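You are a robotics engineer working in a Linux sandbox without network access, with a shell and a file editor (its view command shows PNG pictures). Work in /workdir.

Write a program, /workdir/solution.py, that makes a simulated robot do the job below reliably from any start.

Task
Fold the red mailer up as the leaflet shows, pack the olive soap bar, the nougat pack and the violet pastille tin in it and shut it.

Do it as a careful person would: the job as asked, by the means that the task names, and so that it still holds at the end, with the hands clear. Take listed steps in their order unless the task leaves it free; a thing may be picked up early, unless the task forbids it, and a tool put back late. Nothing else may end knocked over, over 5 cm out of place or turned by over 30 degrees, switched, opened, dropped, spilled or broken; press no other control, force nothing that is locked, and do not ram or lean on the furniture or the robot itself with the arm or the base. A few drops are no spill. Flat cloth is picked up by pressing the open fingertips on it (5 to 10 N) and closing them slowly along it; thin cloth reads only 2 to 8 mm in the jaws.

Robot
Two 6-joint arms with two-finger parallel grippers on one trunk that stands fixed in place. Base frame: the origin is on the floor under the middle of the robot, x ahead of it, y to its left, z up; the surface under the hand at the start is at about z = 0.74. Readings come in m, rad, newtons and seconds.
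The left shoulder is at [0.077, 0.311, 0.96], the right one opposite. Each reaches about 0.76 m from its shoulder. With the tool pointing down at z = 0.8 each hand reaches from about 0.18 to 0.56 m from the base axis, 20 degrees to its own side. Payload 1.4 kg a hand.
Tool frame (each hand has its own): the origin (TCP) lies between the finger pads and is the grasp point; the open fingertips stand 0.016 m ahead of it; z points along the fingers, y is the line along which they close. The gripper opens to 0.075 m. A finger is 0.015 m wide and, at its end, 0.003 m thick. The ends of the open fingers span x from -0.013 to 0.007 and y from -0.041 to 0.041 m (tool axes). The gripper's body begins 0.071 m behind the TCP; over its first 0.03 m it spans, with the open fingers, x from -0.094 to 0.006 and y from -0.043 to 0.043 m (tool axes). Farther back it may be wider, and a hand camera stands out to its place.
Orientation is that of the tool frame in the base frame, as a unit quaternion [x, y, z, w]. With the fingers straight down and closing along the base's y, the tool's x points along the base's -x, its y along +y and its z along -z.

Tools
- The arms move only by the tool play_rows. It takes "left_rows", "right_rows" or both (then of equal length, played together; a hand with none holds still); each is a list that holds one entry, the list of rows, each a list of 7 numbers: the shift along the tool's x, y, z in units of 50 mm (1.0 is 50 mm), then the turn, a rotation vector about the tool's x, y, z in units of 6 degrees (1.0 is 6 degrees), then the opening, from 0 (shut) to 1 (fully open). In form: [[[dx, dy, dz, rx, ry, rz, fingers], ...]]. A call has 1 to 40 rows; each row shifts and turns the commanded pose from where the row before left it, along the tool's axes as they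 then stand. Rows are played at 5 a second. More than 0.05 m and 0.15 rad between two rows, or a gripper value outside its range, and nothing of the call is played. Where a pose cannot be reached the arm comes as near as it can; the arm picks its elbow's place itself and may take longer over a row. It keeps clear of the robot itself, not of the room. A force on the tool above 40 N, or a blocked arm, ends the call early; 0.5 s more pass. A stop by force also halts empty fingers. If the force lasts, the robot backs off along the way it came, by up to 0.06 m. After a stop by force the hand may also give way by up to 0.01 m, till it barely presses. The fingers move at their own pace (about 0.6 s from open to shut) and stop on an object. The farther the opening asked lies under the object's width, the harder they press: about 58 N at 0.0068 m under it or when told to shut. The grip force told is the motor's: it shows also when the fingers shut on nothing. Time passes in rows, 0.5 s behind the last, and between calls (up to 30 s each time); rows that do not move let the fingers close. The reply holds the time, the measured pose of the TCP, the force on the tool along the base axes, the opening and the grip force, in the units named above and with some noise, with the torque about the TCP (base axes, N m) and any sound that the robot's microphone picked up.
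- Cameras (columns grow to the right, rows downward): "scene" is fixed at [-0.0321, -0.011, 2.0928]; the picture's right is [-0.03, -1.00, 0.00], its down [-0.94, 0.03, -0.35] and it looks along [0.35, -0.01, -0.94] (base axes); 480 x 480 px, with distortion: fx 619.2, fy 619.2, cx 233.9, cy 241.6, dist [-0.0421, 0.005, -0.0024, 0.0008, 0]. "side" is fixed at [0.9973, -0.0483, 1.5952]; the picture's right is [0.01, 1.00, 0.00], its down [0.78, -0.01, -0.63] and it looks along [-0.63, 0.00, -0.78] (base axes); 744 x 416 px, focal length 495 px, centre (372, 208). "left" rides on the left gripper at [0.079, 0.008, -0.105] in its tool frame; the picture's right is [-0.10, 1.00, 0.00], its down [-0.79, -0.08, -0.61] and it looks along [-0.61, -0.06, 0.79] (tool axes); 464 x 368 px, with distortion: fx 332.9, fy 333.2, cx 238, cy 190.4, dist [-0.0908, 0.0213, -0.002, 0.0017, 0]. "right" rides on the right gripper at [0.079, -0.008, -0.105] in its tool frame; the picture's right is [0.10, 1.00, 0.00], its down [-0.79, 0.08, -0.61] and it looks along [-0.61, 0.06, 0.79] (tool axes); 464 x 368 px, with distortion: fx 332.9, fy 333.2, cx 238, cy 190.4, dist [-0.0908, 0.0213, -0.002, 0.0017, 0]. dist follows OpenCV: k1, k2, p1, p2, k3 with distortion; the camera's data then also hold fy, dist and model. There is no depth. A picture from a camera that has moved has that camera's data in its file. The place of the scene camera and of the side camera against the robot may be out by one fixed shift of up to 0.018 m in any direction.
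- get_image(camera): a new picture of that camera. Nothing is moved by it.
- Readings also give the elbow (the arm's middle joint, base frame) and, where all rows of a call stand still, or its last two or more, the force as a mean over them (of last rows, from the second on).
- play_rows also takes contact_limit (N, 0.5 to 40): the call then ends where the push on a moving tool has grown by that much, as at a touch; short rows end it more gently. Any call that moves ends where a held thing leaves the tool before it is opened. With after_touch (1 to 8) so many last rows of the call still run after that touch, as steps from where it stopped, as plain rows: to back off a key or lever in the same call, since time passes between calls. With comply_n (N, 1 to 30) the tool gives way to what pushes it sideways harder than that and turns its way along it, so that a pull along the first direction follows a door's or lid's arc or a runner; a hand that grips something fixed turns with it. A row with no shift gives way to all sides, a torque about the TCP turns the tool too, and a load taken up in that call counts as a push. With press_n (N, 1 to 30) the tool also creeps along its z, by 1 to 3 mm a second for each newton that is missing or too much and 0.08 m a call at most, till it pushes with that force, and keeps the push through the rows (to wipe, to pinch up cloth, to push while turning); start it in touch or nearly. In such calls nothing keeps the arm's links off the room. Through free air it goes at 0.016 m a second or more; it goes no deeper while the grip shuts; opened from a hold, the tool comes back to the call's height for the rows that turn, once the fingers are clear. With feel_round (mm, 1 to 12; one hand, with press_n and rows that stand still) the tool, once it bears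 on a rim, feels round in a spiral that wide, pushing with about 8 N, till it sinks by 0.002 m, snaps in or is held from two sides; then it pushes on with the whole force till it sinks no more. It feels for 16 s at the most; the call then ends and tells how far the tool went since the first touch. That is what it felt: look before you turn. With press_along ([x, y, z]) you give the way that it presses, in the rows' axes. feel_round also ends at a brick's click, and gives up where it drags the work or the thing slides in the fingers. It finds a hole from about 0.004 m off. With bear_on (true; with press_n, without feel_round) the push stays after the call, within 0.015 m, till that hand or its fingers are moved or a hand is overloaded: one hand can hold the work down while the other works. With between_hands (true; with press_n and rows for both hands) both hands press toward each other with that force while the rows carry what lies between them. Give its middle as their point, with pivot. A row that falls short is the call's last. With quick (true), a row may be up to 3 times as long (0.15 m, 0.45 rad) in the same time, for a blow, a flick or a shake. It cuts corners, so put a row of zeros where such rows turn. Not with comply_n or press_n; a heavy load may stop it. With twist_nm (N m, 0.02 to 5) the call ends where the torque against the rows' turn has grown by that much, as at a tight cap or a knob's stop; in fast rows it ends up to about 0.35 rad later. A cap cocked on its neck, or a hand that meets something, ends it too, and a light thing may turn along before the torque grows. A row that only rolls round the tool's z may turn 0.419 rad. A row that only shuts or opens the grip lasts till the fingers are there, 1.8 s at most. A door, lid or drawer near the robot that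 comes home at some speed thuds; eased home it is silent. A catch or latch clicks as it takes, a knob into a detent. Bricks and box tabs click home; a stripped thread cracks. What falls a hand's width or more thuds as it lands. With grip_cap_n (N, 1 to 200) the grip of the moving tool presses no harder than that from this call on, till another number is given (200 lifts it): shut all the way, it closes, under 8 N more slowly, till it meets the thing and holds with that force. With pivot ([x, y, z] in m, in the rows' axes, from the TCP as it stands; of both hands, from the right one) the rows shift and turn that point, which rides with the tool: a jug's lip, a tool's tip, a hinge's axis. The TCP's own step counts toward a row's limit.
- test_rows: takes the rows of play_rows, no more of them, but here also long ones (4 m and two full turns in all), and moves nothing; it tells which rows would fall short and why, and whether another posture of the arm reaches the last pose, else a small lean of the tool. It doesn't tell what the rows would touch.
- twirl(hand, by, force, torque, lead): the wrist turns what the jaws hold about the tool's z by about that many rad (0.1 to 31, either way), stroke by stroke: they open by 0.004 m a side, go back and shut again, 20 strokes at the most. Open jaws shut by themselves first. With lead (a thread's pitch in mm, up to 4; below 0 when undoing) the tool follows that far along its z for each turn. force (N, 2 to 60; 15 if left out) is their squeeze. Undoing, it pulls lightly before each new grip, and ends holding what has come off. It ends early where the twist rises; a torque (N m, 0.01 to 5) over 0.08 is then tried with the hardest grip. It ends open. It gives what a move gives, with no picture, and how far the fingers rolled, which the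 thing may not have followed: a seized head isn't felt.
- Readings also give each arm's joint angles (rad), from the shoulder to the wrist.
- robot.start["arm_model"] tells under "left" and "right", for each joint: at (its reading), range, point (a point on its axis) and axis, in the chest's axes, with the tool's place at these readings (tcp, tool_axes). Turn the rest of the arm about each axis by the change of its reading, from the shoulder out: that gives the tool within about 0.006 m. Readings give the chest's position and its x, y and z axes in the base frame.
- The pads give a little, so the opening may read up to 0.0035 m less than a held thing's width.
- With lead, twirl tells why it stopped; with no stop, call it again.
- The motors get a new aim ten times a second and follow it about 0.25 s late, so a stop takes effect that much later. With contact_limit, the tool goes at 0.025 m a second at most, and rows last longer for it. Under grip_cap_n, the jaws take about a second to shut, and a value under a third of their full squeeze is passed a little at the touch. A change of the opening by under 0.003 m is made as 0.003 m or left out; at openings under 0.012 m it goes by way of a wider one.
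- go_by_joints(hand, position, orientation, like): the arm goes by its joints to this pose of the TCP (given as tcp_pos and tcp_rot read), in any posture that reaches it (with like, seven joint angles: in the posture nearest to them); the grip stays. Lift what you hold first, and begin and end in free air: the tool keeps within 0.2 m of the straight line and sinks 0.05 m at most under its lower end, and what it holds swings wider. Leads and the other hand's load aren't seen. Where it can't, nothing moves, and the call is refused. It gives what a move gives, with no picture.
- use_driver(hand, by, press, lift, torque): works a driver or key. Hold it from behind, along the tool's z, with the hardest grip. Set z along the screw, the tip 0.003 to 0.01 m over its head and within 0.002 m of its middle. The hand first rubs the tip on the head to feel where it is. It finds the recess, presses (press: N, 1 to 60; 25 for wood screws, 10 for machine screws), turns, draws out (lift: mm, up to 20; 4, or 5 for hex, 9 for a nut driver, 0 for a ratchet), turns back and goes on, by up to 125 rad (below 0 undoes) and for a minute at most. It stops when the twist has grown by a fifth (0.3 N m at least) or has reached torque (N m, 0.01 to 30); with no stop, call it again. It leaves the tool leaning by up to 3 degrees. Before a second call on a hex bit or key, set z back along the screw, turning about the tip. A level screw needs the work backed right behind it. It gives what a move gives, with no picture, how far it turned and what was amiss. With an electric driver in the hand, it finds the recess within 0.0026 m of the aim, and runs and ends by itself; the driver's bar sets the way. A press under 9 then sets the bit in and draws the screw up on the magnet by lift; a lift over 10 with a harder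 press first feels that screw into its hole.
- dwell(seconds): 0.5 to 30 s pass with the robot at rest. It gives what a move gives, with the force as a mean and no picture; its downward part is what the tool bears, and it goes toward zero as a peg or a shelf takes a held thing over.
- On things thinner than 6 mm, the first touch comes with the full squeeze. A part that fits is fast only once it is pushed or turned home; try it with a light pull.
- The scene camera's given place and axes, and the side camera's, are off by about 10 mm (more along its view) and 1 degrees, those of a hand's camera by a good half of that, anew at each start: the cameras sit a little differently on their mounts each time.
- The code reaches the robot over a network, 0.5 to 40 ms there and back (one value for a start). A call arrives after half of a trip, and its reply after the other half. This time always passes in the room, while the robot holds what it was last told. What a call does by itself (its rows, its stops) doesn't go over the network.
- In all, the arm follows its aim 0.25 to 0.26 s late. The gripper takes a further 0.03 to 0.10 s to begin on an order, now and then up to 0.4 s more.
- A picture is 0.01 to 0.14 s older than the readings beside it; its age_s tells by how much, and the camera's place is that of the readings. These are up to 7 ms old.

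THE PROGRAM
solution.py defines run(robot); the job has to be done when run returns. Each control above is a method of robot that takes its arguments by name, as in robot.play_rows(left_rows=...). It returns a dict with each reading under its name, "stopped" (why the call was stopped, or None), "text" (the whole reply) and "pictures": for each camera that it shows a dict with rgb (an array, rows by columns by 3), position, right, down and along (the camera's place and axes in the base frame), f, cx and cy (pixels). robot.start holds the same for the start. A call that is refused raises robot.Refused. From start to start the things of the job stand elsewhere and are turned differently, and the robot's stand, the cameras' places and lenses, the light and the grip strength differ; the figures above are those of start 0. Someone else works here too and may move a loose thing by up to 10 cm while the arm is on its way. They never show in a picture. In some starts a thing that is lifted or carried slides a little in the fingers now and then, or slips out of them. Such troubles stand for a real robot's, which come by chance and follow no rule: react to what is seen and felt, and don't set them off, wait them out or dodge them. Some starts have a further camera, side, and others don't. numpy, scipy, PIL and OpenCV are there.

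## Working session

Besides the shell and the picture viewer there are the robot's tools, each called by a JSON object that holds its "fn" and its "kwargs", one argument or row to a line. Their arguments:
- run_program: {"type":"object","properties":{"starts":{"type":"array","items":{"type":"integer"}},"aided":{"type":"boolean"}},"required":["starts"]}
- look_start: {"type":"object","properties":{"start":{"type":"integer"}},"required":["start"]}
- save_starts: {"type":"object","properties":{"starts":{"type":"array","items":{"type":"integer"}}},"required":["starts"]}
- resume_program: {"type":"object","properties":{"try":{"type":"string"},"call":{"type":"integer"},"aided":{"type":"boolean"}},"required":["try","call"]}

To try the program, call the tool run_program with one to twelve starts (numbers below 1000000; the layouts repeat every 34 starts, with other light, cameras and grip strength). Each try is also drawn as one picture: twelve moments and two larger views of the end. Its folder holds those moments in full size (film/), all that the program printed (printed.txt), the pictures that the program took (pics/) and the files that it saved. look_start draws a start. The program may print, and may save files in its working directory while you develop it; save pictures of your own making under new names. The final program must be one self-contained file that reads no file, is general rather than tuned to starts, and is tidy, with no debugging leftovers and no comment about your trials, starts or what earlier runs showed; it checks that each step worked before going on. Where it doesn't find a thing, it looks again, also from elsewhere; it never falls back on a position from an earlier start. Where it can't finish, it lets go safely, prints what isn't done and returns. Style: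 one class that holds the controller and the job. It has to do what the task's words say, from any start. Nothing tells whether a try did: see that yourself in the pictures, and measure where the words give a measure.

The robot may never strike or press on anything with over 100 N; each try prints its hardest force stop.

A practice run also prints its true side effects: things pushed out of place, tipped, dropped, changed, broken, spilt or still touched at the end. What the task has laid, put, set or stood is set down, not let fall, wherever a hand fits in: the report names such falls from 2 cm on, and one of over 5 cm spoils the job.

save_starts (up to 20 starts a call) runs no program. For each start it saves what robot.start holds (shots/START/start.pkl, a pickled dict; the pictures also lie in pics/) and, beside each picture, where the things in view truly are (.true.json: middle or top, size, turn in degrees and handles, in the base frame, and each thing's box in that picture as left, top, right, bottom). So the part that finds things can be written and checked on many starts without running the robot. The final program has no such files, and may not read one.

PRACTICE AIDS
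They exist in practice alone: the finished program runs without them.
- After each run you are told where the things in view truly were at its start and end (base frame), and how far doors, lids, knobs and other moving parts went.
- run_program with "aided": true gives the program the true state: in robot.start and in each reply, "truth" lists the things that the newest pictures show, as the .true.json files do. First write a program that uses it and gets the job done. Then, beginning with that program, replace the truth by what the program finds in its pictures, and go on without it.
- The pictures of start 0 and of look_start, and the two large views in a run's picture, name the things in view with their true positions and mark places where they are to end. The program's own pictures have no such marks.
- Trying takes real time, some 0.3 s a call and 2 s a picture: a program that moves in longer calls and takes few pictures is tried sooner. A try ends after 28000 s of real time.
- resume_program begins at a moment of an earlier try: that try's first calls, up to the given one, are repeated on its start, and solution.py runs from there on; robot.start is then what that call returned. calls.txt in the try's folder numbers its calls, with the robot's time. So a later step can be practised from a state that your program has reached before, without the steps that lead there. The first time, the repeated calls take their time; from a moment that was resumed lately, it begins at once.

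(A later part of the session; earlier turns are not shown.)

```bash
cd /workdir && cat src/00_head.py src/10_arm.py src/15_hand.py
```

```text
"""Folds the red mailer as its leaflet shows, packs the three goods into it and shuts it.

Places on the mailer are given in its own frame: a runs from the middle of the floor toward the lid, b to the left,
z up from the table. Angles are in degrees unless they are joint angles.
"""
import collections
import contextlib
import functools
import itertools
import re

import cv2
import numpy as np
from scipy.ndimage import binary_fill_holes, distance_transform_edt, map_coordinates, median_filter, minimum_filter
from scipy.optimize import least_squares, minimize
from scipy.spatial import ConvexHull, KDTree
from scipy.spatial.transform import Rotation

TABLE = 0.74
CARD = 0.003
SIDE = {'left': 1.0, 'right': -1.0}
OTHER = {'left': 'right', 'right': 'left'}

# The arm: joint ranges (the elbow is never quite stretched), link masses (kg), the motors' stiffness (N m per rad), and
# how far each joint gives under load unseen by its motor (rad per N m).
JOINT_LOW = np.array([-2.583, -1.536, 0.55, -1.536, 0.035, -2.059])
JOINT_HIGH = np.array([3.019, 2.059, 3.054, 1.536, 3.107, 2.059])
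LINK_MASS = np.array([1.2, 1.0, 0.4, 0.8])
JOINT_STIFFNESS = np.array([55.0, 78.0, 54.0, 14.0, 11.5, 11.5])
JOINT_GIVE = np.radians([0.0, 0.06, 0.1, 0.35, 0.0, 0.0])
ON_ARM = np.insert(np.eye(5)[1:], 1, [(0, 0.6, 0.4, 0, 0), (0, 0.3, 0.7, 0, 0)], axis=0)
TOOL_DOWN = np.diag([-1.0, 1.0, -1.0])
TIP = np.array([0.001, 0.0, 0.016])
WRIST_TO_TIP = np.array([0.044, 0.0, 0.1663]) + TIP
JAW = 0.075
FREE = np.zeros(3)
UP = np.array([0.0, 0.0, 1.0])

# The goods: width and length, and their colours against the table's (log of red/green, green/blue and green).
GOODS = {
    'soap bar': (0.046, 0.07, [(-0.28, 0.14, 0.0)]),
    'nougat pack': (0.032, 0.095, [(-0.15, -0.2, 0.4), (0.13, 0.27, 0.15)]),
    'pastille tin': (0.05, 0.05, [(0.05, -0.62, -0.1), (0.1, -0.95, -0.5)]),
}
THICK = 0.017
# How each is packed: where (a, b) it comes down, how far it then slides toward the back, the heading of its length, the
# tool's pitch, the tilt that keeps the hand off the walls, and the grip (N). The tuck flap needs room along the front,
# the wings along the sides.
Packing = collections.namedtuple('Packing', 'a b slide heading pitch tilt grip')
PACKING = {
    'soap bar': Packing(0.004, 0.048, 0.003, 0, 33, 18, 10),
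    'nougat pack': Packing(0.028, -0.029, 0.004, 90, 18, 20, 6.5),
    'pastille tin': Packing(-0.018, -0.03, 0.008, 0, 22, 0, 10),
}
# How an ear or a wing is pushed round: the fingertips' a on it, then for each key its angle, their b and the tool's yaw.
TUCKS = {
    'back ear': (0.074, [(0, 0.13, 0), (33, 0.13, 0), (90, 0.127, 16), (153, 0.127, 38)]),
    'front ear': (-0.074, [(0, 0.13, 0), (33, 0.13, 0), (90, 0.127, 12), (151, 0.127, 19)]),
    'wing': (0.17, [(0, 0.117, 36), (25, 0.12, 36), (60, 0.13, 36), (156, 0.126, 38)]),
}
# The nooks in the blank's outline that a fingertip fits into: a, b (mm), the heading in which each opens, and the panel
# that has to lie flat for it.
NOOKS = [(-112, 0, 180, 'front')] + [(a, s * b, s * out, panel) for s in (1, -1) for a, b, out, panel in (
    (-61.5, 145.5, 135, 'front'), (61.5, 145.5, 45, 'floor'), (121.5, 106, 80, 'lid'), (223, 84.5, 55, 'lid'))]
# What each step asks of the place where it is done, in their order: the mailer's possible headings, how far it turns
# from there, how far left of the bare strip's middle it should be, whether the lid stands up, the hand at work, the pose
# of the hand that holds, and the hardest poses of the one at work. A pose is a, b, z (mm), yaw, pitch and roll. A step
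# on the right side is given as its mirror image on the left.
EARS = (range(-16, 17, 4), [0], 0, True, 'left', [(-54, 20, 39, 90, 25, 0), (-54, 20, 109, 90, 25, 0)],
        [(83, 170, 36, 0, 0, -62), (83, 134, 18, 0, 0, -62), (-92, 159, 34, 0, 0, -62)])
WALL = (range(-8, 25, 4), [0], 0, True, 'left', [(-54, -50, 109, 90, 40, 0), (-54, -50, 39, 90, 40, 0)],
        [(8, 235, 2, 18, -12, -12), (107, 162, 153, -10, 0, -62), (-22, 209, 80, 0, 33, -51), (0, 79, 28, 0, 33, 14)])
WING = (range(-12, 21, 4), [0], 0, True, 'left', [(-54, -50, 109, 90, 40, 0), (-54, -50, 39, 90, 40, 0)],
        [(70, 145, 135, 36, 0, -62), (26, 50, 122, 36, 0, -62), (-30, 160, 160, 36, 0, -62)])
STATIONS = {
    'blank': (range(-78, -53, 4), [-8, 8], 0.06, False, 'left', [(139, -26, 73, 90, 22, 40), (97, 0, 3, 90, 22, 40)],
              [(-135, 30, 2, 72, -12, -12), (-109, 15, 44, 72, -12, -12), (-72, 23, 6, 71, -8, -16), (-88, 22, 58, 91, 37, -41),
               (96, 19, 164, 90, 38, -30)]),
    'overbend': (range(-115, -94, 5), [0, 15, 30, 45], 0.06, False, 'left', [], [(-22, 30, 22, 90, 38, 57), (-54, 30, 39, 90, 38, 0)]),
    'back': (range(-40, -14, 5), [-45, -30, -15, 0, 15], 0.03, False, 'right', [(0, 196, 83, 0, 15, 0), (0, 196, 3, 0, 15, 0)],
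             [(181, -160, 89, 10, 0, 62), (187, -85, 80, 10, 0, 62), (-14, -40, 45, 10, 0, 35)]),
    'left ears': EARS, 'right ears': EARS, 'right wall': WALL, 'left wall': WALL,
    'packing': (range(-12, 13, 4), [0], 0, True, 'left', [(32, -23, 20, 90, 18, -20), (11, -23, 108, 90, 18, -20)],
                [(0, 51, 25, 0, 33, 18), (0, 35, 108, 0, 33, 18), (-19, -30, 100, 0, 22, 0)]),
    'left wing': WING, 'right wing': WING,
    'lid': (range(-8, 17, 4), [0], 0, False, 'left', [], [(54, 56, 238, -90, 36, 0), (42, 15, 172, -90, 36, 78), (-10, 15, 161, -90, 36, 73)]),
}


def turn(axis, degrees):
    """Rotation matrix about an axis, given as 'x', 'y', 'z' or a unit vector."""
    axis = np.eye(3)['xyz'.index(axis)] if isinstance(axis, str) else np.asarray(axis, float)
    return cv2.Rodrigues(axis * np.radians(degrees))[0]


def about(axis, angles):
    """Rotation matrices about axis 0, 1 or 2, one for each of the angles (rad)."""
    i, j = (axis + 1) % 3, (axis + 2) % 3
    matrices = np.zeros((*np.shape(angles), 3, 3))
    matrices[..., axis, axis] = 1
    matrices[..., i, i] = matrices[..., j, j] = np.cos(angles)
    matrices[..., j, i] = np.sin(angles)
    matrices[..., i, j] = -matrices[..., j, i]
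    return matrices


def spin(vector):
    """Rotation matrix of a rotation vector."""
    return cv2.Rodrigues(np.asarray(vector, float))[0]


def spin_of(matrix):
    """Rotation vector of a rotation matrix."""
    return Rotation.from_matrix(matrix).as_rotvec()


def wrap(degrees, period=360.0):
    return (degrees + period / 2) % period - period / 2


def cutting_pattern():
    """Each panel's parent, the way (a, b) it points from its crease, the crease's place and its outline, in metres."""
    def whole(half):
        return half + [(a, -b) for a, b in reversed(half) if b]

    notch = [(-106.6, 0), (-108.3, 6), (-112.6, 9.6), (-117.2, 10.5)]
    panels = {
        'floor': (None, (-1, 0), -54, whole([(-54, 93.3), (54, 93.3)])),
        'front': ('floor', (-1, 0), 54, whole(notch + [(-117.2, 90), (-54, 90)])),
        'back': ('floor', (1, 0), 54, whole([(54, 90), (117, 90)])),
        'lid': ('back', (1, 0), 117, whole([(117, 82), (221.6, 82)])),
        'flap': ('lid', (1, 0), 221.6,
                 whole([(221.6, 77.7), (259, 77.7), (270, 74.2), (277.3, 65.6), (279.5, 56.4)])),
    }
    ear = [(56.8, 90), (56.8, 136), (61, 140.1), (99.3, 140.1), (113.6, 114.8), (115.2, 90)]
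    halves = {
        'front ear': ('front', 90, [(-a, b) for a, b in ear]),
        'back ear': ('back', 90, ear),
        'outer': ('floor', 93.3, [(-55.8, 93.3), (-55.8, 157.5), (55.8, 157.5), (55.8, 93.3)]),
        'top': ('{} outer', 156.3, [(-51.8, 156.3), (-51.6, 163), (51.6, 163), (51.8, 156.3)]),
        'inner': ('{} top', 163, [(-51.6, 163), (-48.5, 223.8), (48.5, 223.8), (51.6, 163)]),
        'wing': ('lid', 82, [(118.3, 82), (119.7, 90), (124.8, 101), (134, 113.2), (148, 125.8), (164.2, 136.3),
                             (197, 136.3), (216, 82)]),
    }
    for (side, sign), (name, (parent, crease, outline)) in itertools.product(SIDE.items(), halves.items()):
        panels[f'{side} {name}'] = (parent.format(side), (0, sign), crease, [(a, sign * b) for a, b in outline])
    return {name: (parent, np.array([*way, 0.0]), crease / 1000, np.array([(a, b, 0.0) for a, b in outline]) / 1000)
            for name, (parent, way, crease, outline) in panels.items()}


PANELS = cutting_pattern()


class Hindered(Exception):
    """One attempt at a step went wrong."""


class MailerJob:
    def __init__(self, robot):
        self.robot = robot
        self.reading = robot.start
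        self.offset = {hand: np.zeros(6) for hand in SIDE}
        self.base = {hand: (np.zeros(3), np.eye(3)) for hand in SIDE}
        self.sent = {hand: self.read_pose(hand) for hand in SIDE}
        self.trim = dict.fromkeys(SIDE, np.zeros(6))
        self.goal = {hand: (*self.pose(hand), self.width(hand) / JAW, FREE) for hand in SIDE}
        self.stations = {}
        self.seating = None
        self.load = None
        self.latched = dict.fromkeys(SIDE, False)
        self.mount = {}
        for name, picture in robot.start['pictures'].items():
            place, axes = self.stated_pose(picture)
            tip, tool = self.read_pose(name) if name in SIDE else (np.zeros(3), np.eye(3))
            self.mount[name] = (tool.T @ (place - tip), tool.T @ axes)
        self.fixed = [name for name in self.mount if name not in SIDE]
        self.box = np.zeros(3)
        self.fold = dict.fromkeys(PANELS, 0.0)
        self.rim = self.rim_points()
        self.wood = {}
        self.near, self.left, self.right, self.far = 0.0, 0.7, -0.7, np.array([(-1.0, 1.2), (1.0, 1.2)])
        self.goods, self.packed, self.carried = {}, {}, set()
        self.chance = np.random.default_rng(0)

    # ------------------------------------------------------------------ the arms' geometry

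    @staticmethod
    def forward(hand, joints):
        """Fingertip, tool axes and the places of shoulder, elbow, both wrist joints and the motor that juts out there."""
        s, joints = SIDE[hand], np.moveaxis(joints, -1, 0)
        axes = about(2, -s * joints[0])
        shoulder = np.array([0.06, 0.3 * s, 0.96]) + axes @ [0.02, 0, 0]
        axes = axes @ about(1, joints[1])
        elbow = shoulder + axes @ [0, 0, 0.264]
        axes = axes @ about(1, joints[2] - np.pi / 2)
        knuckle = elbow + axes @ [0.245, 0, 0.06]
        axes = axes @ about(1, joints[3] - np.pi / 2)
        wrist, motor = knuckle + axes @ [0, 0, -0.074], knuckle + axes @ [0.085, 0, -0.074]
        axes = axes @ about(0, s * (joints[4] - np.pi / 2)) @ about(2, s * joints[5]) @ TOOL_DOWN
        return wrist + axes @ WRIST_TO_TIP, axes, np.stack([shoulder, elbow, knuckle, wrist, motor], axis=-2)

    @staticmethod
    def inverse(hand, tip, axes):
        """Joint angles for a pose, or for the nearest that the arm stretches to, and by how much (rad) it falls short."""
        s, crook = SIDE[hand], np.arctan2(0.06, 0.245)
        x, y, z = np.moveaxis(tip - axes @ WRIST_TO_TIP - [0.06, 0.3 * s, 0.96], -1, 0)
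        swing = np.arctan2(y, x)
        rest = about(2, -swing) @ axes @ TOOL_DOWN
        pitch = np.arctan2(rest[..., 0, 2], rest[..., 2, 2])
        lean = -np.arcsin(np.clip(rest[..., 1, 2], -1, 1))
        roll = np.arctan2(rest[..., 1, 0], rest[..., 1, 1])
        out, up = np.hypot(x, y) - 0.02 + 0.074 * np.sin(pitch), z + 0.074 * np.cos(pitch)
        upper, lower = 0.264, np.hypot(0.245, 0.06)
        cosine = (out ** 2 + up ** 2 - upper ** 2 - lower ** 2) / (2 * upper * lower)
        bend = np.arccos(np.clip(cosine, -1, np.cos(JOINT_LOW[2] - crook)))
        lift = np.arctan2(out, up) - np.arctan2(lower * np.sin(bend), upper + lower * np.cos(bend))
        joints = [-s * swing, lift, bend + crook, pitch + np.pi - lift - bend - crook, np.pi / 2 + s * lean, s * roll]
        return np.stack(joints, axis=-1), 3 * np.abs(cosine - np.cos(bend))

    def sag(self, hand, joints):
        """How far the links hang beyond their motors under their own weight."""
        _, axes, chain = self.forward(hand, joints)
        chain[..., 4, :] = chain[..., 3, :] + axes @ [0.02, 0, 0.12]
        out = (chain * about(2, -SIDE[hand] * joints[..., 0])[..., None, :, 0]).sum(axis=-1)
        centres, torque = (out[..., :-1] + out[..., 1:]) / 2, np.zeros(joints.shape)
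        for i in range(3):
            torque[..., i + 1] = 9.81 * (centres[..., i:] - out[..., i, None]) @ LINK_MASS[i:]
        return JOINT_GIVE * torque

    def read_joints(self, hand):
        return np.delete(self.reading[f'{hand}_joint angles'], 2)

    def read_pose(self, hand):
        """The fingertip's pose as the motors tell it."""
        return self.forward(hand, self.read_joints(hand))[:2]

    def true_pose(self, hand, joints):
        """The fingertip's true pose at these angles of the motors."""
        tip, axes, _ = self.forward(hand, joints + self.offset[hand] + self.sag(hand, joints))
        shift, tilt = self.base[hand]
        return shift + tilt @ tip, tilt @ axes

    def pose(self, hand):
        return self.true_pose(hand, self.read_joints(hand))

    def motor_joints(self, hand, tip, axes):
        """The motors' angles that bring the fingertip truly to a pose, and the least room (rad) to any limit."""
        shift, tilt = self.base[hand]
        joints, short = self.inverse(hand, (tip - shift) @ tilt, tilt.T @ axes)
        joints = joints - self.offset[hand] - self.sag(hand, joints)
        return joints, np.minimum(joints - JOINT_LOW, JOINT_HIGH - joints).min(axis=-1) - short

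    # ------------------------------------------------------------------ moving

    def take(self, reply):
        if 'left_tcp_pos' in reply:
            self.reading = reply
        if self.seating and 'click' in str(reply.get('heard')):
            self.latched[self.seating] = True
        return reply

    def force(self, hand):
        return np.array(self.reading[f'{hand}_ft_force'])

    def width(self, hand):
        return self.reading[f'{hand}_grip_width']

    def wait(self, seconds):
        if self.take(self.robot.dwell(seconds=seconds))['stopped']:
            self.sent = {hand: self.read_pose(hand) for hand in SIDE}

    def command(self, hand, tip, axes, force):
        """The pose to ask of the soft motors so that the fingertip truly comes to this one and pushes with a force."""
        joints = self.motor_joints(hand, tip, axes)[0] + self.trim[hand]
        if np.any(force):
            tip = self.forward(hand, joints)[0]
            torque = np.array([(self.forward(hand, joints + 1e-5 * unit)[0] - tip) @ force for unit in np.eye(6)]) / 1e-5
            joints = joints + torque * (1 / JOINT_STIFFNESS + JOINT_GIVE)
        return self.forward(hand, np.clip(joints, JOINT_LOW + 0.005, JOINT_HIGH - 0.005))[:2]

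    def rows(self, paths):
        """For paths of equal length: each hand's rows, the pose that each row asks for, and the pose that it serves."""
        rows, asked, served = {hand: [] for hand in paths}, {hand: [self.sent[hand]] for hand in paths}, []
        for index, poses in enumerate(zip(*paths.values())):
            steps = []
            for hand, (tip, axes, opening, force) in zip(paths, poses):
                (was_tip, was_axes), (tip, axes) = asked[hand][-1], self.command(hand, tip, axes, force)
                centre = was_tip - was_axes @ TIP
                steps.append((hand, was_axes, centre, was_axes.T @ (tip - axes @ TIP - centre),
                              spin_of(was_axes.T @ axes), float(np.clip(opening, 0, 1))))
            parts = 1 + int(max(max(np.linalg.norm(step[3]) / 0.048, np.linalg.norm(step[4]) / 0.145) for step in steps))
            served += [index] * parts
            for (hand, axes, centre, shift, rotation, opening), part in itertools.product(steps, range(parts)):
                rows[hand].append([*(spin(-rotation * part / parts) @ shift / parts / 0.05).tolist(),
                                   *(np.degrees(rotation) / parts / 6).tolist(), opening])
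                turned = axes @ spin(rotation * (part + 1) / parts)
                asked[hand].append((centre + axes @ shift * (part + 1) / parts + turned @ TIP, turned))
        return rows, asked, served

    def play(self, paths, lives=4, **options):
        """Plays a list of poses (tip, axes, opening, force) for each hand, one a row.

        It goes on after a row that falls short, and where only card has slid from the jaws."""
        length = max(map(len, paths.values()))
        paths = {hand: [(*pose, FREE)[:4] for pose in path + path[-1:] * (length - len(path))]
                 for hand, path in paths.items()}
        rows, asked, served = self.rows(paths)
        for first in range(0, len(served), 40):
            reply = self.take(self.robot.play_rows(**{f'{hand}_rows': [rows[hand][first:first + 40]] for hand in rows},
                                                   **options))
            early = reply['stopped'] or ''.join(re.findall(r'out of reach.*', reply['text']))
            row = re.search(r'row (\d+)', early)
            done = min(first + (int(row[1]) if row else 40), len(served))
            for hand in paths:
                self.sent[hand], self.goal[hand] = asked[hand][done], paths[hand][served[done - 1]]
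            if not early:
                continue
            rest = {hand: path[served[done - 1] + 1:] for hand, path in paths.items()}
            if reply['stopped']:
                self.sent = {hand: self.read_pose(hand) for hand in SIDE}
                rest = {hand: [self.goal[hand], *rest.get(hand, [])] for hand in SIDE}
            if not lives or reply['stopped'] and (self.load or 'left the tool' not in early):
                raise Hindered(early)
            if all(rest.values()):
                self.play(rest, lives - 1, **options)
            return

    def line(self, hand, way, step=0.02, swing=6.0):
        """Poses along straight lines through the way's poses; None, or a part left out, keeps what was."""
        tip, axes, opening, force = self.goal[hand]
        path = []
        for pose in way:
            to_tip, to_axes, to_opening, to_force = (
                old if new is None else new for old, new in itertools.zip_longest((tip, axes, opening, force), pose))
            rotation = spin_of(axes.T @ to_axes)
            count = int(np.ceil(max(np.linalg.norm(to_tip - tip) / step, np.linalg.norm(to_force - force) / 4,
                                    np.degrees(np.linalg.norm(rotation)) / swing, 1) - 1e-6))
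            path += [(tip + (to_tip - tip) * t, axes @ spin(rotation * t), opening + (to_opening - opening) * t,
                      force + (to_force - force) * t) for t in np.arange(1, count + 1) / count]
            tip, axes, opening, force = np.array(to_tip, float), to_axes, to_opening, np.array(to_force, float)
        return path

    def move(self, hand, *way, step=0.02, **options):
        self.play({hand: self.line(hand, way, step)}, **options)

    def shift(self, hand, by, step=0.02):
        """Eases off any force and moves the hand straight."""
        self.move(hand, (None, None, None, FREE), (self.goal[hand][0] + by,), step=step)

    def grip(self, hand, opening, **options):
        tip, axes, _, force = self.goal[hand]
        self.play({hand: [(tip, axes, opening, force)] * 2}, **options)

    def settle(self, hand, within=0.0012):
        """In free air: trims the command, joint by joint, till the hand has truly come to its goal."""
        tip, axes = self.goal[hand][:2]
        wanted, before = self.motor_joints(hand, tip, axes)[0], np.inf
        for _ in range(5):
            miss, joints = np.linalg.norm(tip - self.pose(hand)[0]), self.read_joints(hand)
            if miss < within or np.linalg.norm(self.force(hand)) > (4 if miss > 0.025 else 10):
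                break
            if miss > 0.025:
                self.sent[hand], self.trim[hand] = self.read_pose(hand), np.zeros(6)
            else:
                stuck = np.abs(joints - before) < 0.0015
                step = wanted - joints + stuck * np.clip(wanted - joints, -0.006, 0.006)
                self.trim[hand] = np.clip(self.trim[hand] + step, -0.05, 0.05)
            before = joints
            self.play({hand: [self.goal[hand]]})
        if np.linalg.norm(tip - self.pose(hand)[0]) > 0.008:
            raise Hindered(f'the {hand} hand does not get to its place')

    def catch_up(self, hand, way, most=8.0):
        """Under load: pushes harder along a way till the hand is at its goal."""
        for _ in range(3):
            lag, force = (self.goal[hand][0] - self.pose(hand)[0]) @ way, self.goal[hand][3]
            if abs(lag) < 0.003 or (force @ way) * np.sign(lag) >= most:
                break
            self.move(hand, (None, None, None, force + way * np.clip(180 * lag, -3, 3)))

    def aim(self, yaw=0.0, pitch=0.0, roll=0.0):
        """Tool axes as lean gives them, in the mailer's frame."""
        return self.lean(yaw + self.box[2], pitch, roll)

    # ------------------------------------------------------------------ the hand's shape

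    @staticmethod
    def finger_points(opening):
        """Points on both fingers, in tool axes from between the tips."""
        back = np.arange(0, 0.0661, 0.003)
        wide = np.interp(back, [0, 0.03, 0.048, 0.06, 0.066], [0.015, 0.036, 0.055, 0.075, 0.098])
        thick = np.interp(back, [0, 0.025, 0.05, 0.066], [0.0025, 0.007, 0.014, 0.021])
        return np.array([(0.005 - w * i, side * (opening * JAW / 2 + t * j + 1e-6), -s)
                         for s, w, t in zip(back, wide, thick) for i in np.linspace(0, 1, 5) for j in (0, 1)
                         for side in (-1, 1)])

    @staticmethod
    @functools.cache
    def body_points():
        """Points on the gripper's body, the wrist and the camera's arm, in tool axes from between the tips."""
        block = itertools.product(np.linspace(-0.095, 0.005, 7), np.linspace(-0.043, 0.043, 6), (-0.075, -0.1, -0.117))
        ring = [(np.cos(t), np.sin(t)) for t in np.arange(8) * np.pi / 4]
        wrist = [(-0.045 + 0.033 * c, 0.033 * s, -z) for c, s in ring for z in (0.135, 0.16, 0.185, 0.21)]
        arm = [(x, 0.02 * c, -0.135 + 0.02 * s) for c, s in ring for x in (0.0, 0.025, 0.05, 0.075, 0.1)]
        return np.array([*block, *wrist, *arm])
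```

```bash
cd /workdir && cat src/17_route.py src/20_see.py src/22_track.py
```

```text
    # ------------------------------------------------------------------ finding a way

    def card_points(self, box=None, fold=None):
        """Points all over the mailer."""
        return np.vstack([np.linspace(self.rim[name][0], self.rim[name][0].mean(axis=0), 12).reshape(-1, 3) @ axes.T + origin
                          for name, (axes, origin) in self.frames(box, fold).items()])

    @staticmethod
    def free_space(*things):
        """A function that tells how far points are from the robot's trunk and from things given as points."""
        cell, corner, shape = 0.008, np.array([0.0, -0.72, TABLE]), (110, 180, 44)

        def cells(points):
            return tuple(np.moveaxis(np.clip(np.round((points - corner) / cell).astype(int), 0, np.array(shape) - 1), -1, 0))

        free = np.ones(shape, bool)
        free[cells(np.vstack(things))] = free[:21, 36:145, 10:17] = False
        distance = distance_transform_edt(free, sampling=cell).astype('f')
        return lambda points: distance[cells(points)]

    def surroundings(self, without=None):
        """The free space round the mailer, the goods but one, and all else."""
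        return self.free_space(self.clutter(without), self.card_points())

    def ease(self, hand, tip, axes, space):
        """How easily (rad) a hand takes poses; below zero where it can't, or where its body would touch something."""
        joints, room = self.motor_joints(hand, tip, axes)
        body = tip[..., None, :] + self.body_points()[::2] @ np.swapaxes(axes, -1, -2)
        links = self.forward(hand, joints + self.offset[hand])[2][..., 2:, :]
        clear = np.minimum(space(body).min(axis=-1), space(links).min(axis=-1) - 0.04)
        return np.min([room, 12 * (clear - 0.007), 50 * (body[..., 2].min(axis=-1) - TABLE - 0.004)], axis=0)

    def apart(self, joints):
        """How far the two arms keep from each other at these angles of their motors."""
        (left, radii), (right, _) = (self.bulk(hand, joints[hand]) for hand in SIDE)
        gaps = np.linalg.norm(left[..., :, None, :] - right[..., None, :, :], axis=-1) - radii[:, None] - radii
        return gaps.min(axis=(-1, -2))

    def bulk(self, hand, joints):
        """Centres and radii of the balls by which the robot keeps its arms apart."""
        tip, axes, chain = self.forward(hand, joints)
        on_hand = np.array([(-0.045, 0, -0.13), (-0.045, 0, -0.09), (-0.08, 0, -0.09), (-0.01, 0, -0.09), (0.04, 0, -0.13),
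                            (0.08, 0, -0.125), (-0.02, 0, -0.045), (0, 0, -0.01)])
        centres = np.concatenate([ON_ARM @ chain, tip[..., None, :] + on_hand @ np.swapaxes(axes, -1, -2)], axis=-2)
        return centres, np.array([40, 40, 40, 68, 68, 37, 53, 53, 30, 30, 18, 18, 22, 16]) / 1000

    def clearance(self, hand, joints, opening, space):
        """How far the arm keeps from everything at each set of the motors' angles, limits of the joints included."""
        shift, tilt = self.base[hand]
        tip, axes, chain = self.forward(hand, joints + self.offset[hand])
        shell = np.vstack([self.finger_points(opening)[::13], self.body_points()[::3]])
        if self.load and self.load[0] == hand:
            shell = np.vstack([shell, self.load[1][::2]])
        points = (tip[..., None, :] + shell @ np.swapaxes(axes, -1, -2)) @ tilt.T + shift
        links = ON_ARM @ chain @ tilt.T + shift
        mine, radii = self.bulk(hand, joints)
        apart = self.apart({hand: joints, OTHER[hand]: self.inverse(OTHER[hand], *self.sent[OTHER[hand]])[0]})
        folded = np.linalg.norm(mine[..., 6:, None, :] - np.linspace(chain[..., 0, :], chain[..., 1, :], 4, axis=-2)[
            ..., None, :, :], axis=-1) - radii[6:, None] - 0.04
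        room = np.minimum(joints - JOINT_LOW, JOINT_HIGH - joints).min(axis=-1)
        return np.min([space(points).min(axis=-1), points[..., 2].min(axis=-1) - TABLE, space(links).min(axis=-1) - 0.04,
                       apart, folded.min(axis=(-1, -2)), 0.015 + room / 3], axis=0)

    def route(self, hand, end, margin=0.04):
        """Poses along a smooth way through the joints to a pose, bent so that it keeps clear of everything."""
        first, last = (self.motor_joints(hand, *pose[:2])[0] for pose in (self.goal[hand], end))
        space, opening = self.surroundings(), max(self.goal[hand][2], end[2])
        t = np.linspace(0, 1, 31)[:, None]
        bows = np.sin(np.pi * t * [1, 2, 3]) / [1, 2, 3]

        def judge(bends):
            ways = first + t * (last - first) + bows @ bends
            steps = np.linalg.norm(np.gradient(ways, axis=-2) * [1, 1, 1, 0.5, 0.4, 0.2], axis=-1)
            clear = self.clearance(hand, ways, opening, space)
            return ways, (steps + 400 * (steps + 0.02) * np.maximum(1 - clear / margin, 0) ** 3).sum(axis=-1), clear

        way, cost, clear = judge(np.zeros((3, 6)))
        wanted = np.minimum(min(clear[0], clear[-1]) - 0.004 + 0.3 * np.minimum(t, 1 - t)[:, 0], 0.7 * margin)
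        for spread in (0.25, 0.45, 0.7):
            if (clear >= wanted).all():
                break
            mean = np.zeros((3, 6))
            for _ in range(7):
                trials = np.vstack([mean + spread * self.chance.normal(size=(79, 3, 6)), [mean]])
                ways, costs, clears = judge(trials)
                best = np.argsort(costs)[:10]
                mean, spread = trials[best].mean(axis=0), 0.02 + trials[best].std(axis=0)
                if costs[best[0]] < cost:
                    way, cost, clear = ways[best[0]], costs[best[0]], clears[best[0]]
        if clear.min() < min(0.008, clear[0] - 0.005, clear[-1] - 0.005):
            raise Hindered(f'the {hand} hand finds no clear way')
        poses = [self.true_pose(hand, joints) for joints in way]
        pace = np.cumsum([0] + [max(np.linalg.norm(b[0] - a[0]) / np.clip(gap, 0.02, 0.04),
                                    np.linalg.norm(spin_of(a[1].T @ b[1])) / 0.13, 1e-6)
                                for a, b, gap in zip(poses, poses[1:], clear)])
        marks = np.linspace(0, pace[-1], int(pace[-1]) + 2)[1:]
        return [(*self.true_pose(hand, joints), end[2], FREE)
                for joints in np.array([np.interp(marks, pace, column) for column in way.T]).T]

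    def travel(self, hand, pose, approach=FREE):
        """Goes by a clear way to where the approach begins, and from there straight on to a pose."""
        tips = np.linspace(pose[0] - approach, pose[0], 2 + int(np.linalg.norm(approach) / 0.02))
        self.play({hand: self.route(hand, (tips[0], *pose[1:])) + [(tip, *pose[1:3]) for tip in tips]})

    def park(self, *hands):
        for hand in hands:
            place = np.array([0.25, 0.44 * SIDE[hand], 0.97])
            if np.linalg.norm(self.goal[hand][0] - place) > 0.001:
                self.travel(hand, (place, TOOL_DOWN, self.goal[hand][2]))
    # ------------------------------------------------------------------ the mailer's model

    @staticmethod
    def rim_points():
        """For each panel, points along its outline with the way out of the panel at each."""
        rim = {}
        for name, (_, _, _, outline) in PANELS.items():
            sense = np.sign(cv2.contourArea(outline[:, :2].astype('f'), oriented=True))
            points, ways = [], []
            for a, b in zip(outline, np.roll(outline, -1, axis=0)):
                length = np.linalg.norm(b - a)
                count = max(1, int(length / 0.004) - 1)
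                points += [a + (b - a) * (i + 1) / (count + 1) for i in range(count)]
                ways += [sense * np.cross(b - a, [0, 0, 1]) / length] * count
            rim[name] = (np.array(points), np.array(ways))
        return rim

    def frames(self, box=None, fold=None):
        """For each panel, the rotation and shift that take points of the flat pattern to where they are.

        The floor's own angle is its tilt about the back crease."""
        box = self.box if box is None else box
        fold = fold or self.fold
        frames = {}
        for name, (parent, way, crease, _) in PANELS.items():
            if parent is None:
                axes, origin = turn('z', box[2]), np.array([box[0], box[1], TABLE + CARD / 2])
            else:
                axes, origin = frames[parent]
            bend = turn([way[1], -way[0], 0], fold[name])
            frames[name] = (axes @ bend, origin + axes @ (crease * (way - bend @ way)))
        return frames

    def at(self, a, b, z):
        """A place of the mailer's frame in the base frame."""
        return np.array([self.box[0], self.box[1], TABLE]) + turn('z', self.box[2]) @ [a, b, z]

    # ------------------------------------------------------------------ pictures

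    @staticmethod
    def stated_pose(picture):
        u, _, v = np.linalg.svd(np.array([picture['right'], picture['down'], picture['along']]).T)
        return np.array(picture['position']), u @ v

    def view(self, name, picture):
        """A picture with its camera's true pose and its colours as log ratios, which shade hardly changes."""
        light = cv2.GaussianBlur(picture['rgb'].astype('f'), (0, 0), 0.6) + 4
        red_green, green_blue = np.log(light[..., 0] / light[..., 1]), np.log(light[..., 1] / light[..., 2])
        wood = (red_green > 0.08) & (red_green < 0.5) & (green_blue > np.maximum(0.24, red_green - 0.03))
        colour = np.dstack([red_green, green_blue, np.log(light[..., 1])])
        if name not in self.wood or wood.mean() > 0.2:
            self.wood[name] = np.median(colour[wood], axis=0) if wood.any() else np.array([0.26, 0.41, 4.87])
        view = dict(picture, name=name, light=light, red_green=red_green, ground=wood, colour=colour - self.wood[name],
                    red=(red_green > 0.56) & (red_green - green_blue > 0.3) & (green_blue > -0.2),
                    joints={hand: self.read_joints(hand) for hand in SIDE}, width={hand: self.width(hand) for hand in SIDE})
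        self.place_camera(view)
        view['hidden'] = self.robot_mask(view)
        return view

    def robot_mask(self, view):
        """Where in a view the robot may be in the way."""
        mask = np.zeros(view['red'].shape, 'u1')
        cube = np.array(list(itertools.product((-1, 1), repeat=3)))
        parts = [cube * [0.17, 0.44, 0.03] + [0, 0, 0.845]]
        for hand, joints in view['joints'].items():
            tip, axes = self.true_pose(hand, joints)
            fingers = self.finger_points(view['width'][hand] / JAW)
            pieces = [fingers[fingers[:, 1] * side > 0] for side in (-1, 1)]
            if hand != view['name']:
                pieces += np.split(self.body_points(), [126, 158])
                chain = self.forward(hand, joints + self.offset[hand])[2]
                parts += [np.vstack([a + size * cube, b + size * cube])
                          for a, b, size in zip(chain, chain[1:], (0.045, 0.036, 0.048, 0.038))]
            margin = 0.002 if hand == view['name'] else 0.007
            parts += [(tip + piece @ axes.T + margin * cube[:, None]).reshape(-1, 3) for piece in pieces]
        for points in parts:
            points = points[(points - view['place']) @ view['axes'][:, 2] > 0.03]
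            if len(points) > 2:
                cv2.fillConvexPoly(mask, cv2.convexHull(np.round(self.project(view, points)).astype('i')), 1)
        return mask > 0

    def place_camera(self, view):
        name = view['name']
        tip, tool = self.true_pose(name, view['joints'][name]) if name in SIDE else (np.zeros(3), np.eye(3))
        view['place'], view['axes'] = tip + tool @ self.mount[name][0], tool @ self.mount[name][1]

    def look(self, name):
        return self.view(name, self.take(self.robot.get_image(camera=name))['pictures'][name])

    @staticmethod
    def project(view, points, pose=None):
        """Pixels of points; those behind the camera or far to its side come out well off the picture."""
        place, axes = pose or (view['place'], view['axes'])
        seen = (points - place) @ axes
        depth = np.maximum(seen[..., 2], 0.005)
        x, y = np.clip(seen[..., 0] / depth, -5, 5), np.clip(seen[..., 1] / depth, -5, 5)
        k1, k2, p1, p2, k3 = view.get('dist', np.zeros(5))
        r2 = np.minimum(x * x + y * y, 1.5)
        radial = 1 + r2 * (k1 + r2 * (k2 + r2 * k3))
        x, y = x * radial + 2 * p1 * x * y + p2 * (r2 + 2 * x * x), y * radial + p1 * (r2 + 2 * y * y) + 2 * p2 * x * y
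        return np.stack([view['f'] * x + view['cx'], view.get('fy', view['f']) * y + view['cy']], axis=-1)

    @staticmethod
    def sample(image, pixels):
        return map_coordinates(image.astype('f', copy=False), [pixels[..., 1], pixels[..., 0]], order=1)

    def from_above(self, view, image, xs, ys, height=0.0):
        """An image of the view laid out on a level plane, rows along x and columns along y."""
        x, y = np.meshgrid(xs, ys, indexing='ij')
        return self.sample(image, self.project(view, np.stack([x, y, np.full_like(x, TABLE + height)], axis=-1)))

    def silhouette(self, view, frames):
        """Where the mailer shows in a view, with its panels placed as in frames."""
        outlines = [PANELS[name][3] @ axes.T + origin for name, (axes, origin) in frames.items()]
        mask = np.zeros(view['red'].shape, 'u1')
        if not outlines:
            return mask
        pixels = np.round(self.project(view, np.vstack(outlines)) * 8).astype('i')
        for polygon in np.split(pixels, np.cumsum([len(outline) for outline in outlines])[:-1]):
            cv2.fillPoly(mask, [polygon], 1, shift=3)
        return mask

    def edges(self, view, frames, reach):
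        """Matches the model's outline with the nearest places, within reach pixels, where red gives way to table.

        Gives each match's panel, its point in the flat pattern, the pixel found and the edge's normal there."""
        names, flat, points, out = [], [], [], []
        for index, (name, (axes, origin)) in enumerate(frames.items()):
            rim, ways = self.rim[name]
            face = rim + [0, 0, np.sign((view['place'] - origin) @ axes[:, 2]) * CARD / 2]
            names.append(np.full(len(rim), index))
            flat.append(face)
            points.append(face @ axes.T + origin)
            out.append(np.stack([ways @ axes.T, np.cross(ways, [0, 0, 1]) @ axes.T], axis=1))
        names, flat, points, out = map(np.concatenate, (names, flat, points, out))
        pixels = self.project(view, points)
        across, along = (self.project(view, points + 0.001 * out[:, i]) - pixels for i in (0, 1))
        normal = along[:, ::-1] * [1, -1] / (np.linalg.norm(along, axis=1)[:, None] + 1e-9)
        normal *= np.sign((normal * across).sum(axis=1))[:, None]
        mask = self.silhouette(view, frames)
        keep = ((pixels > 3) & (pixels < np.array(mask.shape[::-1]) - 4)).all(axis=1)
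        keep &= (self.sample(mask, pixels + 3 * normal) < 0.3) & (self.sample(mask, pixels - 3 * normal) > 0.7)
        names, flat, pixels, normal = names[keep], flat[keep], pixels[keep], normal[keep]
        steps = np.arange(-reach - 4, reach + 4.1, 0.5)
        ray = pixels[:, None] + steps[None, :, None] * normal[:, None]
        shade, red, ground = (self.sample(view[key], ray) for key in ('red_green', 'red', 'ground'))
        drop = shade[:, 6:-10] - shade[:, 10:-6]
        score = drop * (red[:, 3:-13] > 0.5) * (np.maximum(ground[:, 12:-4], ground[:, 16:]) > 0.5)
        steps = steps[8:-8]
        best = np.clip((score * (1 - 0.3 * np.abs(steps) / reach)).argmax(axis=1), 1, len(steps) - 2)
        each = np.arange(len(best))
        low, peak, high = (drop[each, best + i] for i in (-1, 0, 1))
        distance = steps[best] + 0.5 * np.clip((low - high) / np.minimum(2 * (low - 2 * peak + high), -1e-6), -1, 1)
        good = score[each, best] > 0.15
        return names[good], flat[good], (pixels + distance[:, None] * normal)[good], normal[good]

    def misfit(self, view, frames, matches, pose=None):
        """How many pixels each matched point of the model lies from its edge."""
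        names, flat, pixels, normal = matches
        axes, origin = (np.array(part)[names] for part in zip(*frames.values()))
        points = np.einsum('nij,nj->ni', axes, flat) + origin
        return ((self.project(view, points, pose) - pixels) * normal).sum(axis=1)

    def find_blank(self, views):
        """Place and heading of the flat blank from scratch, and the share of it that shows red there."""
        cell, half = 0.004, 70
        xs, ys = np.arange(-0.1, 1.1, cell), np.arange(-0.8, 0.8, cell)
        evidence = np.mean([self.from_above(view, view['red'].astype('f') - view['ground'], xs, ys, CARD)
                            for view in views], axis=0).astype('f')
        best = (-np.inf, None)
        for heading in range(-180, 180, 4):
            shape = np.zeros((2 * half + 1,) * 2, 'u1')
            for _, _, _, outline in PANELS.values():
                corners = (outline @ turn('z', heading).T)[:, 1::-1] / cell + half
                cv2.fillPoly(shape, [np.round(corners).astype('i')], 1)
            pattern = 2 * shape.astype('f') - cv2.dilate(shape, np.ones((13, 13), 'u1'))
            _, score, _, (j, i) = cv2.minMaxLoc(cv2.matchTemplate(evidence, pattern, cv2.TM_CCORR))
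            if score > best[0]:
                best = (score, np.array([xs[i + half], ys[j + half], heading]),
                        evidence[i:i + 2 * half + 1, j:j + 2 * half + 1][shape > 0].mean())
        return best[1:]

    def fit_camera(self, view, reaches, slack):
        """Moves a view's camera, by about slack (m, rad), till the model fits; gives the fit's information matrix."""
        frames = self.frames()
        start = (view['place'], view['axes'])
        slack = np.repeat(slack, 3)
        change = np.zeros(6)

        def moved(change):
            return start[0] + change[:3], spin(change[3:]) @ start[1]

        for reach in reaches:
            matches = self.edges(view, frames, reach)
            noise = reach / 5
            change = least_squares(
                lambda x: np.r_[self.robust(self.misfit(view, frames, matches, moved(x)) / noise), x / slack],
                change, x_scale=slack).x
            view['place'], view['axes'] = moved(change)
        error = self.misfit(view, frames, matches)
        slope = np.array([self.misfit(view, frames, matches, moved(change + 1e-6 * unit)) - error
                          for unit in np.eye(6)]) / 1e-6
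        close = np.abs(error) < 1
        view['matched'], view['missed'] = close.sum(), (~close).sum()
        return slope[:, close] @ slope[:, close].T / 0.7 ** 2

    @staticmethod
    def robust(error):
        """Residuals whose squares grow only slowly for outliers."""
        return np.sign(error) * np.sqrt(np.log1p(error ** 2))


    # ------------------------------------------------------------------ following the mailer

    def locked_creases(self):
        """The creases that the walls whose tabs have clicked home keep square."""
        parts = ('outer', 'top', 'inner', 'front ear', 'back ear')
        return {f'{side} {part}': 90.0 for side in SIDE if self.latched[side] for part in parts}

    def overlap(self, views, box, fold):
        """The area (m^2, all views together) that is red inside the model's silhouette, less the area that isn't."""
        frames = self.frames(box, fold)
        return sum(float(cv2.sumElems(view['evidence'] * self.silhouette(view, frames))[0]) for view in views)

    def scan_creases(self, views, panels, expected):
        """Tries each of these creases at all angles; where the views can't tell, it stays as expected.

        The silhouette tells, and so does a panel's pale cut edge. Where the floor is tilted, the back wall lies flat."""
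        def merit(fold, panel):
            axes, origin = self.frames(fold=fold)[panel]
            rim = self.rim[panel][0] @ axes.T + origin
            cut = sum(self.sample(view['cut'], self.project(view, rim)).sum() for view in views)
            return self.overlap(views, self.box, fold) + 3e-5 * cut - 1.2e-4 * min(abs(fold[panel] - expected[panel]) / 30, 1)

        for panel in panels:
            angles = np.r_[expected[panel], self.fold[panel], np.arange(-10 * (panel != 'floor'), self.most(panel) + 1, 5.0)]
            folds = [{**self.fold, panel: angle, **({'back': angle} if panel == 'floor' and angle else {})} for angle in angles]
            self.fold = max(folds, key=lambda fold: merit(fold, panel))

    @staticmethod
    def most(panel):
        """The largest angle that a crease is looked for at."""
        return 90 if panel in ('floor', 'front', 'back') or 'outer' in panel else 95 if panel == 'lid' else 135

    def scan_table(self, views, turned=48):
        """Looks for the mailer, folded as it is thought to be, round where it is thought to be and turned by so much."""
        view, half = views[0], 70
        centre = self.project(view, self.at(0, 0, 0.03))
        per_metre = np.array([self.project(view, self.at(0, 0, 0.03) + step) - centre for step in np.eye(3)[:2] / 100]) * 100
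        padded = cv2.copyMakeBorder(view['evidence'], half, half, half, half, cv2.BORDER_CONSTANT, value=0)
        boxes = [self.box]
        for heading in self.box[2] + np.arange(-turned, turned + 1, 6):
            shape = self.silhouette(view, self.frames([*self.box[:2], heading])).astype('f')
            pixel = cv2.minMaxLoc(cv2.matchTemplate(padded, shape, cv2.TM_CCORR))[3]
            boxes.append(np.r_[self.box[:2] + np.linalg.solve(per_metre.T, np.array(pixel) - half), heading])
        self.box = max(boxes, key=lambda box: self.overlap(views, box, self.fold) + 3e-4 * (box is boxes[0]))

    def fit_edges(self, views, doubtful):
        """Fits the mailer's pose and all its creases to the edges of the red, each as freely as it is in doubt."""
        panels = [panel for panel in PANELS if panel != 'floor' and panel not in self.locked_creases()]
        most = [self.most(panel) for panel in panels]
        start = np.r_[self.box, [self.fold[panel] for panel in panels]]
        slack = np.r_[0.006, 0.006, 3, [8 if panel in doubtful else 3 if abs(self.fold[panel]) > 15 else 1 for panel in panels]]

        def frames(state):
            return self.frames(state[:3], {**self.fold, **dict(zip(panels, np.minimum(state[3:], most)))})

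        def errors(state):
            placed = frames(state)
            return np.concatenate([self.robust(self.misfit(view, placed, found) / noise) / 2
                                   for view, found, noise in matches] + [(state - start) / slack])

        state = start
        for reach in (7, 4, 2.5):
            matches = [(view, self.edges(view, frames(state), reach * view['zoom']), reach * view['zoom'] / 4)
                       for view in views]
            state = least_squares(errors, state, x_scale=slack, max_nfev=8).x
        self.box = np.r_[state[:2], wrap(state[2])]
        self.fold.update(zip(panels, np.minimum(state[3:], most)))

    def weigh(self, view):
        """Adds to a view what each pixel says for the mailer being there, and where thin pale lines cross the red."""
        pixel = np.linalg.norm(self.at(0, 0, 0.03) - view['place']) / view['f']
        zoom = max(1, 0.0015 / pixel)
        thin, wide = (np.ones((2 * int(1.5 * zoom) + more,) * 2, 'u1') for more in (1, 3))
        closed = cv2.morphologyEx((view['red'] | view['hidden']).astype('u1'), cv2.MORPH_CLOSE, wide)
        outside = ~binary_fill_holes(closed)
        well_in, well_out = (cv2.erode(part.astype('u1'), thin) for part in (~outside, outside))
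        evidence = view['red'] * well_in - (0.5 + 0.5 * view['ground']) * well_out
        cut = (cv2.morphologyEx(view['red_green'], cv2.MORPH_BLACKHAT, wide) > 0.2) & ~outside & ~view['hidden']
        view.update(zoom=zoom, evidence=(evidence * pixel ** 2).astype('f'), ground=~(view['red'] | view['hidden']),
                    cut=cv2.blur(cv2.dilate(cut.astype('f'), thin), wide.shape))

    def fit_mailer(self, views, doubtful):
        """Fits the model to the views from where it is thought to be, then from wider searches till it agrees with them."""
        for view in views:
            self.weigh(view)
        locked = self.locked_creases()
        box, expected, fits = self.box, {**self.fold, **locked}, []
        doubtful = [panel for panel in doubtful if panel not in locked]
        for turned in (0, 48, 180):
            self.box, self.fold = box, dict(expected)
            if turned:
                self.scan_table(views, turned)
            self.scan_creases(views, doubtful, expected)
            self.scan_table(views)
            self.scan_creases(views, doubtful, expected)
            self.fit_edges(views, doubtful)
            fits.append((self.overlap(views, self.box, self.fold) - 2e-6 * turned, self.box, self.fold))
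            _, self.box, self.fold = max(fits, key=lambda fit: fit[0])
            agreement = self.agreement(views)
            if agreement > 0.93 and (turned or not doubtful):
                return
        if agreement < 0.7:
            self.box, self.fold = box, expected
            raise Hindered('the mailer does not look as it should')

    def agreement(self, views):
        """One where the views show red all over the model's silhouette, zero where they do so on half of it."""
        covered = np.concatenate([view['evidence'][self.silhouette(view, self.frames()) > 0] for view in views])
        return covered.sum() / (np.abs(covered).sum() + 1e-4)

    def track(self, *doubtful, hand=None):
        """Looks where the mailer is and how it is folded; the creases named may be far from what was expected."""
        self.fit_mailer([self.look(name) for name in self.fixed + [hand] * bool(hand)], doubtful)

    def inspect(self, hands, place, yaws, slope, *doubtful):
        """As track, with a close look by each of these hands, which then stand clear.

        The place (a, b, z) to look at and the yaws to look along are given for the left hand."""
        views = []
        for hand in hands:
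            s = SIDE[hand]
            views.append(self.gaze(hand, self.at(*np.multiply(place, [1, s, 1])), [0.26, 0.3],
                                   self.box[2] + s * np.array(yaws), slope))
            self.park(hand)
        self.fit_mailer([self.look(name) for name in self.fixed] + list(filter(None, views)), doubtful)
```

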